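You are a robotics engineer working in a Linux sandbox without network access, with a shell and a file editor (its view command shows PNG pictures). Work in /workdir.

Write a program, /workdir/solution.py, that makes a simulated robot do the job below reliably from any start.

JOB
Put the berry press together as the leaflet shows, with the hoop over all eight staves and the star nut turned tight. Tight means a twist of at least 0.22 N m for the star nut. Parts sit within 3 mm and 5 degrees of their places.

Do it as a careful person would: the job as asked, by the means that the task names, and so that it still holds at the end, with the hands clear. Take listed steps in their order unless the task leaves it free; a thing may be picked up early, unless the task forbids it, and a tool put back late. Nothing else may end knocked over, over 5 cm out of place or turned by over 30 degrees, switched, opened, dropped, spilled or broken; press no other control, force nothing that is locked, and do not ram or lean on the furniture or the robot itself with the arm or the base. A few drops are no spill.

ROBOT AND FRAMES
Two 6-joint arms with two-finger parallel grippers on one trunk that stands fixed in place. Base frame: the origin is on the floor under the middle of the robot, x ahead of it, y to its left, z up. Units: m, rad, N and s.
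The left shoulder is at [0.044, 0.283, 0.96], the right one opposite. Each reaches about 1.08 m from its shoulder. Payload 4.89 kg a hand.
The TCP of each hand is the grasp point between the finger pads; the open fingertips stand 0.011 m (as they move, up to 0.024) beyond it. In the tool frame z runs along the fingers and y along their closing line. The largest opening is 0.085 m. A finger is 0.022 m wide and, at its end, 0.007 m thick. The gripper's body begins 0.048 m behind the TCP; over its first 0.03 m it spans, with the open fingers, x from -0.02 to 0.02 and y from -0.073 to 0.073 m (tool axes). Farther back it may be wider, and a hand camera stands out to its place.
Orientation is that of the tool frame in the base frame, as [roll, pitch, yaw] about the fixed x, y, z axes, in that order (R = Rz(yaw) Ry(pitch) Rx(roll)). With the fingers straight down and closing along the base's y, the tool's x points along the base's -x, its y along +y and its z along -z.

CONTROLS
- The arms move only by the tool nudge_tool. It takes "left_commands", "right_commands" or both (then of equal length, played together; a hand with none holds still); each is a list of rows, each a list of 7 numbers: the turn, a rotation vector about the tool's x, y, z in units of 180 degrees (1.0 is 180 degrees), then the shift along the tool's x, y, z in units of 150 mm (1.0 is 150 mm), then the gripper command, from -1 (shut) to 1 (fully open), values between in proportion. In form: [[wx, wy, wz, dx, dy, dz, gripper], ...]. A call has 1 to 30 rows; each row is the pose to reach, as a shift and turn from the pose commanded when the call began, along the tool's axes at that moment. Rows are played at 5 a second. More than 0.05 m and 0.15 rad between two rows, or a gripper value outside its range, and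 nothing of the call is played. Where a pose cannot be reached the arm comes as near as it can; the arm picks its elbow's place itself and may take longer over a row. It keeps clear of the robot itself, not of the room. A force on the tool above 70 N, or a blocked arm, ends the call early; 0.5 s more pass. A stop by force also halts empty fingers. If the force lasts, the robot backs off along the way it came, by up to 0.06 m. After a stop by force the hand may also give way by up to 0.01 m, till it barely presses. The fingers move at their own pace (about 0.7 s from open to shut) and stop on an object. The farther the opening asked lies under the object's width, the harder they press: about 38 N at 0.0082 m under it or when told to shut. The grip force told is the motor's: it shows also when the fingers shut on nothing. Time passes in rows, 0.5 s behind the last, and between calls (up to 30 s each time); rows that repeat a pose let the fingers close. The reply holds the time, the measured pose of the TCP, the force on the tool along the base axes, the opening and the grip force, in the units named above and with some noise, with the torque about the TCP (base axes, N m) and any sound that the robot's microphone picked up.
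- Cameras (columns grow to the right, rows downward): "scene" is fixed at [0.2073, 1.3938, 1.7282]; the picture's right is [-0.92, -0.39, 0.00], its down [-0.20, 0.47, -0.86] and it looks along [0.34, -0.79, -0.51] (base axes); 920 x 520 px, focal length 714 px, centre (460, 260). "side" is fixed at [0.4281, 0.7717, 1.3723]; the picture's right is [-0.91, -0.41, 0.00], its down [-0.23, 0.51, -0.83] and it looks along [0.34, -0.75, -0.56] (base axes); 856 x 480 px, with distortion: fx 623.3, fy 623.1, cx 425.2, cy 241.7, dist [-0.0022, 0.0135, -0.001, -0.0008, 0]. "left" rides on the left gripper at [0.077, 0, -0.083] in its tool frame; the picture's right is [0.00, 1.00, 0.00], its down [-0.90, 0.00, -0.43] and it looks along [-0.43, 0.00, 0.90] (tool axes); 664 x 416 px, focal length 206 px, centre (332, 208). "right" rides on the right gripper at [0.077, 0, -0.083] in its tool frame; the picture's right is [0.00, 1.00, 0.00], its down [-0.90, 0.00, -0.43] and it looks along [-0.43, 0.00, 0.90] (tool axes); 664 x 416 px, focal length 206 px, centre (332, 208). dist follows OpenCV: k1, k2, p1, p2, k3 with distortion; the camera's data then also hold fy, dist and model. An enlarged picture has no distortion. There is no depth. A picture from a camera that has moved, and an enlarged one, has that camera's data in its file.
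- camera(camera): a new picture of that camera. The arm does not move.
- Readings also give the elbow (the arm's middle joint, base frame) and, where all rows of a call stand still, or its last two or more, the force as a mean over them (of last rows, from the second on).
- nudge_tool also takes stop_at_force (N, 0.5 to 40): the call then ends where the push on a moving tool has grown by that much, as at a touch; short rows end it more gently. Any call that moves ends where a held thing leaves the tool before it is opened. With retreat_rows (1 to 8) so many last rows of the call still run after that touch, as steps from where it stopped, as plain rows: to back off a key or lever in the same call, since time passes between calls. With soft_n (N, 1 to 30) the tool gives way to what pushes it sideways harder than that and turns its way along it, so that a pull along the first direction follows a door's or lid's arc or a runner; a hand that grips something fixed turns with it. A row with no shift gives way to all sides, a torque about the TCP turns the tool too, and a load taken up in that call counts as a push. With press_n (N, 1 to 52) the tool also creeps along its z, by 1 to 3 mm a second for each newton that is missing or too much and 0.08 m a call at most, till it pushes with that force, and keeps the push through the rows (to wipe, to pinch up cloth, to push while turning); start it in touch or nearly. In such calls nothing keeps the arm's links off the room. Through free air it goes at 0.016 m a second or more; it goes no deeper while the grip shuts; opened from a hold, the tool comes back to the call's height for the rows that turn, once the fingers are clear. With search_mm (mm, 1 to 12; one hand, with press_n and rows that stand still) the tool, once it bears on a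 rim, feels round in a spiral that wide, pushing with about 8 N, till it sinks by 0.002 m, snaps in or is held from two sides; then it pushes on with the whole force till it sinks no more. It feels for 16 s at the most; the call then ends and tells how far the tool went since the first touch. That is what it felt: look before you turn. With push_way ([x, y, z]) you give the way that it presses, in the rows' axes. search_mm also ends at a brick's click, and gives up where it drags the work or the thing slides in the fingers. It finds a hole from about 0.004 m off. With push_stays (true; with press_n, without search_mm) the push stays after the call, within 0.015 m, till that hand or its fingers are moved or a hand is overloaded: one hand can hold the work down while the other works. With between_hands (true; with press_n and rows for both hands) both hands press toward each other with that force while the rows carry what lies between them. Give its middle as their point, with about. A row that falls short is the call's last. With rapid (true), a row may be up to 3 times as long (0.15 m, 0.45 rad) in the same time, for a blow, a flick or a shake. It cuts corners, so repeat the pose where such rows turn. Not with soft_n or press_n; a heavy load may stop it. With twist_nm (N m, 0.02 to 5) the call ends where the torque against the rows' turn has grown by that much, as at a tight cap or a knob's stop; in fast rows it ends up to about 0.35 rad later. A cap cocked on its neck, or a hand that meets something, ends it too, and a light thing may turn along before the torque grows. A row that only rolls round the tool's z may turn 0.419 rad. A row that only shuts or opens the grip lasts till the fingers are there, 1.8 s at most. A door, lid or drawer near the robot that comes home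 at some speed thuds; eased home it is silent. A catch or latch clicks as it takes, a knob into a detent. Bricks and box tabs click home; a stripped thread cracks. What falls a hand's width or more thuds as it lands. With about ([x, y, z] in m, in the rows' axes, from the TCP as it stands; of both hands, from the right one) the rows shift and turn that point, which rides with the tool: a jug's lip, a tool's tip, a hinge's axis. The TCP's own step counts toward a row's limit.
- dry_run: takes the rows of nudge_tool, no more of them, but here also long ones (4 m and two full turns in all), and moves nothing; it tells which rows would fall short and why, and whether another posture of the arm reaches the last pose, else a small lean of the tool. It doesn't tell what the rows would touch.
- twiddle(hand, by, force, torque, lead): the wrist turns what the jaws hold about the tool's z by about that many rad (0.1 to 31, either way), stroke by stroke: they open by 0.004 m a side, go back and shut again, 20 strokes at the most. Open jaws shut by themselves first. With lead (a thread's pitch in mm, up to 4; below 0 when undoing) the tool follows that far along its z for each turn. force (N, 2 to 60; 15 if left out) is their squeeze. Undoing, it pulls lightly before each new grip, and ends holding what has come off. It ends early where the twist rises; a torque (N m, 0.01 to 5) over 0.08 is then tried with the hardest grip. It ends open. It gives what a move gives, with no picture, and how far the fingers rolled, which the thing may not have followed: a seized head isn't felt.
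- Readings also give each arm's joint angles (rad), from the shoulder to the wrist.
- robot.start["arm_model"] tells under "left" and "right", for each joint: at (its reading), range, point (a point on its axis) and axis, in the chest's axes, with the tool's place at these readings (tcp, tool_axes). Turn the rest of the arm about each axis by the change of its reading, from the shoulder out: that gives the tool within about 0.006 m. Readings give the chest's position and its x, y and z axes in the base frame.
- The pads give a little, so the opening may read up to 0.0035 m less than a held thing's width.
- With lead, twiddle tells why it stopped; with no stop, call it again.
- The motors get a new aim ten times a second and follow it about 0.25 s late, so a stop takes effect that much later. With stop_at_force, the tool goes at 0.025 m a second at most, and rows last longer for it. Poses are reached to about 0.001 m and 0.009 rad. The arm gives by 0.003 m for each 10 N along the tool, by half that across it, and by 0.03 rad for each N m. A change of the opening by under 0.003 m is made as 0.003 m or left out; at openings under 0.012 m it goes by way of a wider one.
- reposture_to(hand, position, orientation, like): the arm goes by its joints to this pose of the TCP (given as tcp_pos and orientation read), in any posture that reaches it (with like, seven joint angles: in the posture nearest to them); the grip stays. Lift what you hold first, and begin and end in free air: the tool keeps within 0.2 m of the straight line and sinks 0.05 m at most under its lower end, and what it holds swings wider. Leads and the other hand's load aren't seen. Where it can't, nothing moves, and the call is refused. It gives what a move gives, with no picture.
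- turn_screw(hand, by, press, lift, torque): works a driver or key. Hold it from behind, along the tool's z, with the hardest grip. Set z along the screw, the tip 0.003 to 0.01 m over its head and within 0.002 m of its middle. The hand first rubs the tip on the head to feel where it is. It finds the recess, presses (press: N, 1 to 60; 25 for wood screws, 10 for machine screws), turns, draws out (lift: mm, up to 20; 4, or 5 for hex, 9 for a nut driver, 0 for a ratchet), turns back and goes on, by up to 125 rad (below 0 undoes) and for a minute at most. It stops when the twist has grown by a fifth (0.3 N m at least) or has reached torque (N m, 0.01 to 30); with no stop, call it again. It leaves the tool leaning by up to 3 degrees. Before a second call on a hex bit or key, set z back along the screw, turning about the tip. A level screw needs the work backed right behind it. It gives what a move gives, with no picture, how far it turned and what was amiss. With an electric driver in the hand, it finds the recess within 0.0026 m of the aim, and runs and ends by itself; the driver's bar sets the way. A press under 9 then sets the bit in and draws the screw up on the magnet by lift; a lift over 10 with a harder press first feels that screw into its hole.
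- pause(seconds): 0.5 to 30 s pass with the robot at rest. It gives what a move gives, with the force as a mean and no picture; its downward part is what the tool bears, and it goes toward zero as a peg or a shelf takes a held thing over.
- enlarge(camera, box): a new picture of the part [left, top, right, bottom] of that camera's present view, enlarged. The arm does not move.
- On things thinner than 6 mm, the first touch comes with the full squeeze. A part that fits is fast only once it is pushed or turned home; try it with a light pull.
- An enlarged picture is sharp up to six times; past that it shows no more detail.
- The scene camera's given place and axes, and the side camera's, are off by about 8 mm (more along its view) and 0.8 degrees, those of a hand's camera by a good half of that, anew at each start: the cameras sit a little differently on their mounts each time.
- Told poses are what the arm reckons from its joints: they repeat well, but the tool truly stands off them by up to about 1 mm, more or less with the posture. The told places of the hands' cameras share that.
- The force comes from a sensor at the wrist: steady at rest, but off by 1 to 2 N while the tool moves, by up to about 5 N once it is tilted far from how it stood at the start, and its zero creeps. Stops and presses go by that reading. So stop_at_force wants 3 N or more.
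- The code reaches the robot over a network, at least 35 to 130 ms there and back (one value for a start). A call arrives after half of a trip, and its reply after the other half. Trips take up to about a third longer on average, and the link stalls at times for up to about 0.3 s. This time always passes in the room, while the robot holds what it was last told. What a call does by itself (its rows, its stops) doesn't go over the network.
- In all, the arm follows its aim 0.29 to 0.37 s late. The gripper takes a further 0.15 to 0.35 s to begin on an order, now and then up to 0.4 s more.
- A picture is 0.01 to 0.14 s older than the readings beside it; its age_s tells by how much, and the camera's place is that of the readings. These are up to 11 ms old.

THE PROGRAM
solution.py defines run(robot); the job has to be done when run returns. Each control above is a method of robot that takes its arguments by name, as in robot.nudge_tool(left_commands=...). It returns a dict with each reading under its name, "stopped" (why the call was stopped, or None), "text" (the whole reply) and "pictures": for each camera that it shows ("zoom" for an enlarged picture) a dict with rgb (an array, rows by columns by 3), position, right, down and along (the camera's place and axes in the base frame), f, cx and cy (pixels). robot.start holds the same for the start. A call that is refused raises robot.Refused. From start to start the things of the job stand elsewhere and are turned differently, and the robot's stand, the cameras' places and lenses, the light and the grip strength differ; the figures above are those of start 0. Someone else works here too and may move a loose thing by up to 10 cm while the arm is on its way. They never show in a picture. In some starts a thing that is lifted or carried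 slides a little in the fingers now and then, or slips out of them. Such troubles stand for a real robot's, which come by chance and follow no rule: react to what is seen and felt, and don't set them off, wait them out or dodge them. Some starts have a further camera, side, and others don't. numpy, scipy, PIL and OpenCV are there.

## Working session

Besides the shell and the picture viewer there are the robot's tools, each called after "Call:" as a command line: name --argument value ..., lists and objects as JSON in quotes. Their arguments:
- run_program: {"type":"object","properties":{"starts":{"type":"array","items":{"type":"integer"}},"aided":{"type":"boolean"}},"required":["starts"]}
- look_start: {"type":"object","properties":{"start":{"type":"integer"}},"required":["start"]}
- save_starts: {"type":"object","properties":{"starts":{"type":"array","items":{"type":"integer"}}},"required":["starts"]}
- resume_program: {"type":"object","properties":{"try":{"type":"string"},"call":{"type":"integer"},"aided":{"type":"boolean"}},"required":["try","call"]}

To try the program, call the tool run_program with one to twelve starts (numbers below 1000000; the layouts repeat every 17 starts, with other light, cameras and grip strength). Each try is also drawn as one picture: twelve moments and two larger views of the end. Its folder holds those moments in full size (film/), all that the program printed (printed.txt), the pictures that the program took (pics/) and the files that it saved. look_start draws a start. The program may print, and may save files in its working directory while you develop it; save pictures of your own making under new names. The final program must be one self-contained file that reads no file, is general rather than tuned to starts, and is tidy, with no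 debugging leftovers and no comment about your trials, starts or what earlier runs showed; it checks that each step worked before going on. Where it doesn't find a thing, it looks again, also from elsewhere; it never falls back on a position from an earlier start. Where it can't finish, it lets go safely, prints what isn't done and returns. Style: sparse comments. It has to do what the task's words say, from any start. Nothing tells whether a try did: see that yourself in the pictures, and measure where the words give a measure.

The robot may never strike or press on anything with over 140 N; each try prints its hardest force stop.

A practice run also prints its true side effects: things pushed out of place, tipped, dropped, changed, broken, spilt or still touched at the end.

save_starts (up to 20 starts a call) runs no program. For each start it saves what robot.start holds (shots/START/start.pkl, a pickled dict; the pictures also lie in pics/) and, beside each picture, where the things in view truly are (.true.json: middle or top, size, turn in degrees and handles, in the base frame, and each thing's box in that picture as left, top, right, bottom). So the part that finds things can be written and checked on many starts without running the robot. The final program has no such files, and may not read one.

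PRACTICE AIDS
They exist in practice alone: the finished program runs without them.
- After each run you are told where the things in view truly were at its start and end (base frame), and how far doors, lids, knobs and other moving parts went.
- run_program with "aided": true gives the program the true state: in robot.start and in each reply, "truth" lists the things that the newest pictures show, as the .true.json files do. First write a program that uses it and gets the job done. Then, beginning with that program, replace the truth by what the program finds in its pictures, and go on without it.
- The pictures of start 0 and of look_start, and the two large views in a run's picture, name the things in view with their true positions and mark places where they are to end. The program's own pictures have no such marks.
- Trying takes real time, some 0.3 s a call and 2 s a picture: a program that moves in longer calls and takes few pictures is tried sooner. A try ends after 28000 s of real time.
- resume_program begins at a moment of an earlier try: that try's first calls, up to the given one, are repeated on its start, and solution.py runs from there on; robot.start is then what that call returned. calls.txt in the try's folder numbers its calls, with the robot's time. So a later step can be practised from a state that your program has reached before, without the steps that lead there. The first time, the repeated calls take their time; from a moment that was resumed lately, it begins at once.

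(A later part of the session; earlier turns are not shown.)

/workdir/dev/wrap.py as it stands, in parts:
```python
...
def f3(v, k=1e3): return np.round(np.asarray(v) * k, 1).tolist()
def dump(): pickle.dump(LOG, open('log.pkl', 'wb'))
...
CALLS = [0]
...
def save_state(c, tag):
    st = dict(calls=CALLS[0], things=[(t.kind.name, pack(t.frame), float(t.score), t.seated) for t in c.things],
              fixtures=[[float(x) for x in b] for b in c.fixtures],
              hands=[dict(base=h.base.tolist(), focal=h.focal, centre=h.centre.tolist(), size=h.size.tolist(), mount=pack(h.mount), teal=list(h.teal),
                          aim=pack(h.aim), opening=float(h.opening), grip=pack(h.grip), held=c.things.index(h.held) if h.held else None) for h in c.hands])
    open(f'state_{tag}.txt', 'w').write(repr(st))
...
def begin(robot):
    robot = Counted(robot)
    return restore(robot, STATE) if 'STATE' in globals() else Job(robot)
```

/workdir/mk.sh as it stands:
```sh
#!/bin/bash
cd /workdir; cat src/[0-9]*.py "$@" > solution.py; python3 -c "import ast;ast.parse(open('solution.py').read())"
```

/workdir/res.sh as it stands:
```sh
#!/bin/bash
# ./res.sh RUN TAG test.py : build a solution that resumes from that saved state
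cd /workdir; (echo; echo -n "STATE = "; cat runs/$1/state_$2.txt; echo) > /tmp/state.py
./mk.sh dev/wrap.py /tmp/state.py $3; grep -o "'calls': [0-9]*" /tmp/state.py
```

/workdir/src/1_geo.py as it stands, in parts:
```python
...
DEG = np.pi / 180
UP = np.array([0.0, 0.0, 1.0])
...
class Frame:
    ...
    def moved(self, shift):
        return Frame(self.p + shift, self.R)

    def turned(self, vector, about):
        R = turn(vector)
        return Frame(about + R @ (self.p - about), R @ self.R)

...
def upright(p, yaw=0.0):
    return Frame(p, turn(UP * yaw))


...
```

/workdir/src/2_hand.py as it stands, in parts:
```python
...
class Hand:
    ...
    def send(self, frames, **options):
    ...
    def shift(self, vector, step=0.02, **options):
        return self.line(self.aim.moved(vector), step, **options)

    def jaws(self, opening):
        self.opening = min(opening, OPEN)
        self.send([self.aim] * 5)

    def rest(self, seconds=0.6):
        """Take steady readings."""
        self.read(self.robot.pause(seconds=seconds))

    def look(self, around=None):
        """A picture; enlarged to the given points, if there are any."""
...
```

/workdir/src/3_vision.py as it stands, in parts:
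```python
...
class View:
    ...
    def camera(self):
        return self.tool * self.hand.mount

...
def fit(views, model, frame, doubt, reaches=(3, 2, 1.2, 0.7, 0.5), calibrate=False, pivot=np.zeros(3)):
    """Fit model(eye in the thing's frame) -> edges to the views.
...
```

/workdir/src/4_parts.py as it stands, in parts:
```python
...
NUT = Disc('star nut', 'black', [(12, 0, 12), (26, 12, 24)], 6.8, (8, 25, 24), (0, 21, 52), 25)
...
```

View /tmp/m.png

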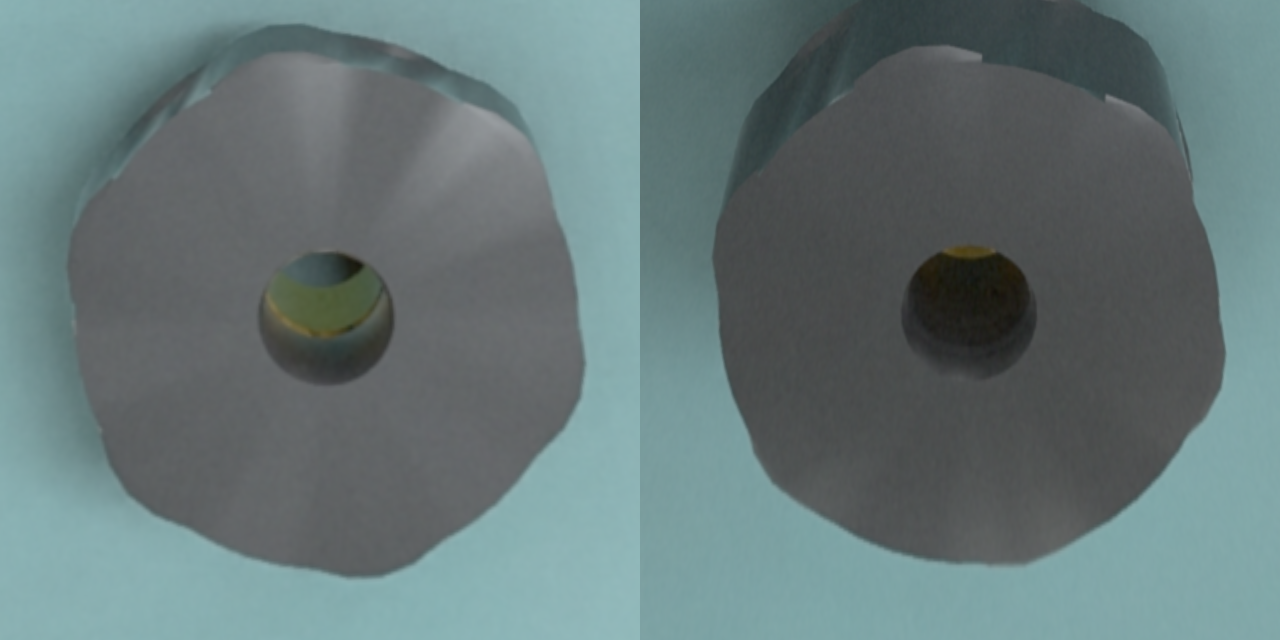

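Call:
resume_program --try "011_start0" --call 281

```text
start 0: the program ran to its end; ended at 572 s after 25 calls; force stops 0; side effects: press nut is still touched; picture: runs/012_start0/film.png
truly, at the start (base frame, m): oak stave middle [0.667, 0.29, 0.79], turned -90.0 degrees; oak stave middle [0.713, 0.29, 0.79], turned -90.0 degrees; oak stave middle [0.759, 0.29, 0.79], turned -90.0 degrees; oak stave middle [0.805, 0.29, 0.79], turned -90.0 degrees; oak stave middle [0.667, 0.22, 0.79], turned -90.0 degrees; oak stave middle [0.713, 0.22, 0.79], turned -90.0 degrees; oak stave middle [0.759, 0.22, 0.79], turned -90.0 degrees; oak stave middle [0.805, 0.22, 0.79], turned -90.0 degrees; drain plate middle [0.584, 0.129, 0.751], turned 10.0 degrees; basket hoop middle [0.857, -0.194, 0.75], turned -98.0 degrees; pressing plate middle [0.903, 0.385, 0.771], turned -136.0 degrees; oak block middle [0.669, -0.128, 0.75], turned 21.0 degrees; oak block middle [0.665, -0.426, 0.75], turned 178.0 degrees; thrust collar middle [0.764, -0.408, 0.748], turned 79.0 degrees; star nut middle [0.652, -0.251, 0.752], turned -138.0 degrees; press pan middle [0.755, 0.05, 0.839], turned -90.0 degrees
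truly, at the end (base frame, m): oak stave middle [0.822, 0.05, 0.825], turned -90.0 degrees; oak stave middle [0.805, 0.01, 0.825], turned 45.0 degrees; oak stave middle [0.805, 0.09, 0.825], turned -45.0 degrees; oak stave middle [0.766, -0.006, 0.825], turned 0.0 degrees; oak stave middle [0.766, 0.106, 0.825], turned 0.0 degrees; oak stave middle [0.727, 0.011, 0.825], turned -45.0 degrees; oak stave middle [0.726, 0.09, 0.825], turned 45.0 degrees; oak stave middle [0.71, 0.05, 0.825], turned -90.0 degrees; drain plate middle [0.766, 0.05, 0.791], turned 4.0 degrees; basket hoop middle [0.765, 0.049, 0.864], turned -77.0 degrees; pressing plate middle [0.767, 0.051, 0.833], turned -167.0 degrees; oak block middle [0.766, 0.051, 0.874], turned 56.0 degrees; oak block middle [0.766, 0.05, 0.894], turned -152.0 degrees; thrust collar middle [0.767, 0.05, 0.912], turned 109.0 degrees; star nut middle [0.766, 0.05, 0.942], turned 173.0 degrees; press pan middle [0.755, 0.05, 0.839], turned -90.0 degrees
start nut [-0.1, -0.1, 202.1] yaw 19.8 tilt 0.14 F [2.5, -1.5, 0.1] T [0.21, 0.35, 0.16] w 52.5 
wound back nut [1.2, -0.3, 202.3] yaw 69.9 tilt 0.06 F [2.4, -1.7, 0.0] T [0.24, 0.32, 0.16] w 52.5 
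stopped in row 14 (right hand): the force on the tool changed by as much as was asked; the commanded pose now lies on the row's line, as far along as the tool got
touch nut [1.0, 0.6, 189.2] yaw 69.9 tilt 0.08 F [0.8, -0.7, -0.3] T [0.4, 0.41, 0.21] w 52.5 
pressed nut [1.0, 0.6, 189.2] yaw 69.9 tilt 0.08 F [1.0, 0.5, 1.7] T [0.37, 0.43, 0.19] w 52.5 
turn nut [1.6, 0.3, 189.1] yaw 45.9 tilt 0.23 F [2.3, 2.1, 3.0] T [0.28, 0.43, 0.24] w 52.5 
turn nut [1.8, 0.1, 188.9] yaw 21.9 tilt 0.38 F [2.5, -0.2, 3.6] T [0.26, 0.36, 0.2] w 52.5 
turn nut [1.8, -0.7, 188.9] yaw -1.9 tilt 0.5 F [2.7, -2.0, 5.3] T [0.2, 0.37, 0.09] w 52.5 
turn nut [1.9, -1.0, 188.9] yaw -26.2 tilt 0.47 F [0.7, -3.5, 6.3] T [0.3, 0.03, 0.03] w 52.5 
turn nut [1.1, -1.7, 188.9] yaw -50.4 tilt 0.42 F [-2.9, -3.1, 6.4] T [0.17, 0.03, -0.02] w 52.5 
pull nut [1.2, -1.6, 188.9] yaw -50.4 tilt 0.5 F [-3.4, -3.0, 3.0] T [0.24, -0.09, -0.05] w 52.5 
pull nut [1.2, -1.6, 188.9] yaw -50.4 tilt 0.5 F [-2.1, -2.2, -1.3] T [0.23, -0.11, -0.03] w 52.5 
pull nut [1.2, -1.6, 188.9] yaw -50.3 tilt 0.46 F [-2.8, -2.1, -4.4] T [0.25, -0.18, -0.05] w 52.5 
n: [3.134, 0.445, 2.26]
right_force: [-2.8, -2.1, -4.4]
right_mean force: [-2.79, -2.26, -4.14]
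right_ft_torque: [0.25, -0.18, -0.05]
right_grip_width: 0.0525
right_gripper_force: 36.9
right_joint angles: [0.557, 0.935, 0.0, 0.742, 1.747, 2.011, 1.421]
right_elbow: [0.3472, -0.2328, 1.212]
chest position: [0.0001, -0.0, 0.9598]
chest axes: [[1.0, 0.0, 0.0], [0.0, 1.0, 0.0001], [0.0, -0.0001, 1.0]]
```

```bash
cd /workdir; cat > dev/t_c.py <<'E'
def run(robot):
    c = begin(robot); hand = c.hands[1]; nut = hand.held
    def say(tag):
        f = hand.tool * hand.grip
        print(tag, 'z', f3(f.p[2] - c.table), 'yaw', round(f.yaw / DEG), 'F', hand.force.tolist(), 'Tz', hand.torque[2], 'w', f3(hand.width), (hand.stopped or '')[:90], [l for l in hand.reply['text'].split('\n') if 'sound' in l or 'heard' in l] or '')
    def spin(angle, lead=0.0, step=0.12, **o):
        n = int(abs(angle) / step) + 1; a = hand.aim; axis = c.pan.frame.p + [0.001, 0, 0]
        return hand.send([a.turned(UP * angle * min(k, n) / n, axis).moved(UP * lead * angle / 2 / np.pi * min(k, n) / n) for k in range(1, n + 3)], **o)
    def seen():
        v = hand.look(nut.kind.outline + (hand.tool * hand.grip).p)
        f, q = fit([v], NUT.edges, upright([*c.pan.frame.p[:2], seen.z]), [.0003, .0003, .003, 0, 0, 0]); seen.z = f.p[2]
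        print('   seen', f3(f.p[2] - c.table), round(q, 2), [t for t in getattr(hand.robot, 'truth', []) if 'nut' in t['name']] if seen.first else [t['centre'][2] for t in hand.robot.truth if 'nut' in t['name']]); seen.first = False
    seen.z = c.table + .19; seen.first = True
    try:
        hand.shift(c.pan.frame.R @ [0.001, 0.0004, 0])
        spin(50 * DEG)
        hand.shift(-0.025 * UP, 0.001, stop_at_force=5)
        hand.shift(-0.0025 * UP, 0.001); say('pressed')
        for k in range(14):
            ok = spin(-120 * DEG, 0.002, twist_nm=0.3); say(f'turn {k}')
            if not ok: break
            hand.jaws(0.064)
            if k % 3 == 0: seen()
            spin(120 * DEG, 0, 0.14)
            if k == 0: hand.shift(0.0015 * UP)
            hand.jaws(0)
        save_state(c, 'seat'); print(CALLS)
        seen()
    except Exception:
        traceback.print_exc(file=sys.stdout)
    dump()
E
./res.sh 011_start0 nut dev/t_c.py
```

```text
'calls': 281
```

Call:
resume_program --try "011_start0" --call 281 --aided true

```text
start 0: the program ran to its end; ended at 738 s after 67 calls; force stops 0; side effects: press nut is still touched; picture: runs/013_start0/film.png
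truly, at the start (base frame, m): oak stave middle [0.667, 0.29, 0.79], turned -90.0 degrees; oak stave middle [0.713, 0.29, 0.79], turned -90.0 degrees; oak stave middle [0.759, 0.29, 0.79], turned -90.0 degrees; oak stave middle [0.805, 0.29, 0.79], turned -90.0 degrees; oak stave middle [0.667, 0.22, 0.79], turned -90.0 degrees; oak stave middle [0.713, 0.22, 0.79], turned -90.0 degrees; oak stave middle [0.759, 0.22, 0.79], turned -90.0 degrees; oak stave middle [0.805, 0.22, 0.79], turned -90.0 degrees; drain plate middle [0.584, 0.129, 0.751], turned 10.0 degrees; basket hoop middle [0.857, -0.194, 0.75], turned -98.0 degrees; pressing plate middle [0.903, 0.385, 0.771], turned -136.0 degrees; oak block middle [0.669, -0.128, 0.75], turned 21.0 degrees; oak block middle [0.665, -0.426, 0.75], turned 178.0 degrees; thrust collar middle [0.764, -0.408, 0.748], turned 79.0 degrees; star nut middle [0.652, -0.251, 0.752], turned -138.0 degrees; press pan middle [0.755, 0.05, 0.839], turned -90.0 degrees
truly, at the end (base frame, m): oak stave middle [0.823, 0.05, 0.825], turned -90.0 degrees; oak stave middle [0.806, 0.01, 0.825], turned 45.0 degrees; oak stave middle [0.806, 0.09, 0.825], turned -45.0 degrees; oak stave middle [0.766, -0.006, 0.825], turned 0.0 degrees; oak stave middle [0.766, 0.106, 0.825], turned 0.0 degrees; oak stave middle [0.727, 0.011, 0.825], turned -45.0 degrees; oak stave middle [0.727, 0.089, 0.825], turned 45.0 degrees; oak stave middle [0.711, 0.05, 0.825], turned -90.0 degrees; drain plate middle [0.767, 0.05, 0.791], turned 4.0 degrees; basket hoop middle [0.766, 0.05, 0.864], turned -77.0 degrees; pressing plate middle [0.767, 0.051, 0.833], turned -167.0 degrees; oak block middle [0.767, 0.051, 0.874], turned 56.0 degrees; oak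 block middle [0.767, 0.05, 0.894], turned -152.0 degrees; thrust collar middle [0.767, 0.05, 0.912], turned 109.0 degrees; star nut middle [0.766, 0.05, 0.934], turned 53.0 degrees; press pan middle [0.755, 0.05, 0.839], turned -90.0 degrees
pressed z 189.3 yaw 70 F [1.2, 1.1, 4.5] Tz 0.17 w 52.5  
turn 0 z 188.8 yaw -50 F [-0.2, 0.7, 5.9] Tz 0.02 w 52.5  
   seen 189.4 0.67 [{'name': 'star nut', 'centre': [0.766, 0.05, 0.941], 'size': [0.054, 0.054, 0.024], 'yaw': 173.0, 'tilt': 0, 'foot_top_z': [0.929, 0.953]}]
turn 1 z 187.9 yaw -50 F [-8.0, -3.8, 3.7] Tz -0.03 w 52.5  
turn 2 z 187.2 yaw -50 F [-8.3, -1.8, 3.7] Tz -0.03 w 52.5  
turn 3 z 186.5 yaw -50 F [-8.8, -2.8, 3.5] Tz 0.05 w 52.5  
   seen 187.7 0.69 [0.94]
turn 4 z 186.0 yaw -50 F [-7.3, -1.1, 2.8] Tz 0.02 w 52.5  
turn 5 z 184.8 yaw -50 F [-8.6, -2.6, 1.1] Tz 0.05 w 52.5  
turn 6 z 184.3 yaw -50 F [-8.6, -1.5, 1.2] Tz 0.07 w 52.5  
   seen 186.1 0.73 [0.938]
turn 7 z 184.0 yaw -50 F [-9.6, -2.7, 3.0] Tz 0.09 w 52.5  
turn 8 z 183.3 yaw -50 F [-8.6, -3.1, 4.3] Tz 0.02 w 52.5  
turn 9 z 182.6 yaw -50 F [-7.3, -1.6, 2.6] Tz 0.01 w 52.5  
   seen 184.3 0.68 [0.936]
turn 10 z 181.9 yaw -50 F [-7.2, -0.6, 2.7] Tz 0.03 w 52.5  
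turn 11 z 181.6 yaw -50 F [-8.5, -2.7, 3.5] Tz 0.02 w 52.5  
turn 12 z 180.8 yaw -50 F [-7.9, -1.5, 3.5] Tz 0.03 w 52.5  
   seen 182.8 0.72 [0.935]
turn 13 z 180.1 yaw -50 F [-7.8, -1.5, 3.5] Tz -0.05 w 52.5  
[347]
   seen 181.7 0.72 [0.934]
```

```bash
cd /workdir; cat > dev/t_c.py <<'E'
def run(robot):
    c = begin(robot); hand = c.hands[1]; nut = hand.held
    def say(tag):
        f = hand.tool * hand.grip
        print(tag, 'z', f3(f.p[2] - c.table), 'yaw', round(f.yaw / DEG, 1), 'F', hand.force.tolist(), 'Tz', hand.torque[2], (hand.stopped or '')[:90], [l for l in hand.reply['text'].split('\n') if not l.startswith(('left', 'right', 'time', 'chest', 'truth', 'stopped'))] or '')
    def spin(angle, lead=0.0, step=0.12, **o):
        n = int(abs(angle) / step) + 1; a = hand.aim; axis = c.pan.frame.p + [0.0005, 0, 0]
        return hand.send([a.turned(UP * angle * min(k, n) / n, axis).moved(UP * lead * angle / 2 / np.pi * min(k, n) / n) for k in range(1, n + 3)], **o)
    def seen():
        hand.robot.camera(camera='scene')
        print('   seen', [(t['name'], t['centre'], t['yaw']) for t in hand.robot.truth if t['name'] in ('star nut', 'press pan', 'thrust collar')])
    try:
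        hand.rest(); say('start')
        done = False
        for k in range(5):
            t0 = hand.torque[2]
            for j in range(8):
                spin(-15 * DEG, 0.00175, 0.04)
                if k > 0 or j > 5: say(f'turn {k}')
                if hand.torque[2] > 1.2: done = True; break
            seen()
            if done: break
            hand.jaws(0.064); spin(120 * DEG, 0, 0.14); hand.jaws(0)
    except Exception:
        traceback.print_exc(file=sys.stdout)
    dump()
E
./res.sh 013_start0 seat dev/t_c.py
```

```text
'calls': 347
```

Call:
resume_program --try "013_start0" --call 347 --aided true

```text
start 0: the program ran to its end; ended at 886 s after 61 calls; force stops 0; side effects: press nut is still touched; picture: runs/014_start0/film.png
truly, at the start (base frame, m): oak stave middle [0.667, 0.29, 0.79], turned -90.0 degrees; oak stave middle [0.713, 0.29, 0.79], turned -90.0 degrees; oak stave middle [0.759, 0.29, 0.79], turned -90.0 degrees; oak stave middle [0.805, 0.29, 0.79], turned -90.0 degrees; oak stave middle [0.667, 0.22, 0.79], turned -90.0 degrees; oak stave middle [0.713, 0.22, 0.79], turned -90.0 degrees; oak stave middle [0.759, 0.22, 0.79], turned -90.0 degrees; oak stave middle [0.805, 0.22, 0.79], turned -90.0 degrees; drain plate middle [0.584, 0.129, 0.751], turned 10.0 degrees; basket hoop middle [0.857, -0.194, 0.75], turned -98.0 degrees; pressing plate middle [0.903, 0.385, 0.771], turned -136.0 degrees; oak block middle [0.669, -0.128, 0.75], turned 21.0 degrees; oak block middle [0.665, -0.426, 0.75], turned 178.0 degrees; thrust collar middle [0.764, -0.408, 0.748], turned 79.0 degrees; star nut middle [0.652, -0.251, 0.752], turned -138.0 degrees; press pan middle [0.755, 0.05, 0.839],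 turned -90.0 degrees
truly, at the end (base frame, m): oak stave middle [0.825, 0.039, 0.826], turned -97.0 degrees; oak stave middle [0.804, 0.002, 0.826], turned 38.0 degrees; oak stave middle [0.814, 0.08, 0.826], turned -52.0 degrees; oak stave middle [0.762, -0.01, 0.825], turned -7.0 degrees; oak stave middle [0.776, 0.102, 0.825], turned -7.0 degrees; oak stave middle [0.725, 0.012, 0.825], turned -52.0 degrees; oak stave middle [0.735, 0.09, 0.825], turned 38.0 degrees; oak stave middle [0.714, 0.053, 0.825], turned -97.0 degrees; drain plate middle [0.77, 0.046, 0.791], turned -3.0 degrees; basket hoop middle [0.769, 0.046, 0.864], turned -85.0 degrees; pressing plate middle [0.77, 0.046, 0.833], turned -174.0 degrees; oak block middle [0.77, 0.046, 0.874], turned 48.0 degrees; oak block middle [0.769, 0.046, 0.894], turned -160.0 degrees; thrust collar middle [0.77, 0.046, 0.912], turned 101.0 degrees; star nut middle [0.769, 0.046, 0.932], turned -127.0 degrees; press pan middle [0.759, 0.047, 0.839], turned -97.0 degrees
.7] Tz 0.0  
turn 0 z 179.3 yaw -50.1 F [-3.5, -2.2, 2.7] Tz 0.04  
   seen [('thrust collar', [0.767, 0.05, 0.912], 109.0), ('star nut', [0.766, 0.05, 0.934], -67.0), ('press pan', [0.755, 0.05, 0.839], -90.0)]
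turn 1 z 179.0 yaw 55.1 F [-1.3, 1.1, 2.1] Tz 0.2  
turn 1 z 179.0 yaw 40.2 F [-1.4, 0.5, 2.0] Tz 0.24  
turn 1 z 178.9 yaw 25.0 F [-1.7, 1.3, 3.0] Tz 0.14  
turn 1 z 178.8 yaw 10.1 F [-1.8, 0.7, 2.9] Tz 0.19  
turn 1 z 178.8 yaw -4.6 F [-2.1, 0.2, 2.2] Tz 0.07  
turn 1 z 178.9 yaw -20.0 F [-2.5, 1.2, 3.1] Tz 0.02  
turn 1 z 178.8 yaw -34.7 F [-5.5, 1.8, 3.4] Tz -0.01  
turn 1 z 178.8 yaw -49.9 F [-4.4, 1.4, 2.0] Tz 0.02  
   seen [('thrust collar', [0.767, 0.05, 0.912], 109.0), ('star nut', [0.766, 0.05, 0.933], 173.0), ('press pan', [0.755, 0.05, 0.839], -90.0)]
turn 2 z 178.6 yaw 55.4 F [-3.9, -1.0, 1.0] Tz 0.22  
turn 2 z 178.5 yaw 40.1 F [-4.6, -1.0, 2.7] Tz 0.21  
turn 2 z 178.4 yaw 25.1 F [-2.5, 1.5, 2.0] Tz 0.16  
turn 2 z 178.3 yaw 10.1 F [-2.4, 1.4, 2.3] Tz 0.14  
turn 2 z 178.3 yaw -4.9 F [-2.5, -2.0, 3.0] Tz 0.08  
turn 2 z 178.3 yaw -19.9 F [-2.3, 0.5, 4.5] Tz 0.02  
turn 2 z 178.2 yaw -34.9 F [-4.8, 0.1, 3.7] Tz -0.04  
turn 2 z 178.2 yaw -49.7 F [-5.7, -0.2, 4.2] Tz -0.01  
   seen [('thrust collar', [0.767, 0.05, 0.912], 109.0), ('star nut', [0.766, 0.05, 0.932], 53.0), ('press pan', [0.755, 0.05, 0.839], -90.0)]
turn 3 z 178.0 yaw 55.3 F [-1.6, -0.1, 1.8] Tz 0.23  
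turn 3 z 177.9 yaw 40.4 F [-1.9, 1.4, 3.1] Tz 0.2  
turn 3 z 177.7 yaw 25.2 F [-1.6, 1.9, 0.8] Tz 0.18  
turn 3 z 177.7 yaw 10.2 F [-1.2, 1.0, 1.5] Tz 0.19  
turn 3 z 177.6 yaw -4.6 F [-0.6, -0.5, 1.9] Tz 0.07  
turn 3 z 177.6 yaw -19.7 F [-1.9, 0.5, 1.5] Tz 0.0  
turn 3 z 177.5 yaw -34.7 F [-3.9, -0.7, 1.6] Tz 0.03  
turn 3 z 177.5 yaw -49.7 F [-4.0, 0.5, 1.0] Tz 0.1  
   seen [('thrust collar', [0.767, 0.05, 0.912], 109.0), ('star nut', [0.767, 0.05, 0.932], -67.0), ('press pan', [0.756, 0.05, 0.839], -90.0)]
turn 4 z 177.3 yaw 55.6 F [-4.2, -2.0, 0.8] Tz 0.37  
turn 4 z 177.2 yaw 40.7 F [0.2, 1.4, 0.1] Tz 0.52  
turn 4 z 176.8 yaw 26.1 F [2.4, -0.8, 1.3] Tz 0.82  
turn 4 z 176.7 yaw 11.5 F [1.1, 2.3, 1.0] Tz 0.69  
turn 4 z 176.4 yaw -4.3 F [3.3, 5.1, 1.8] Tz 0.44  
turn 4 z 176.4 yaw -19.5 F [3.6, -0.4, 1.9] Tz 0.27  
turn 4 z 176.1 yaw -33.9 F [-0.2, 2.8, 1.9] Tz 0.6  
turn 4 z 176.5 yaw -49.9 F [6.9, 7.1, 1.0] Tz 0.11  
   seen [('thrust collar', [0.771, 0.046, 0.912], 101.0), ('star nut', [0.77, 0.046, 0.932], -127.0), ('press pan', [0.759, 0.047, 0.839], -97.0)]
```

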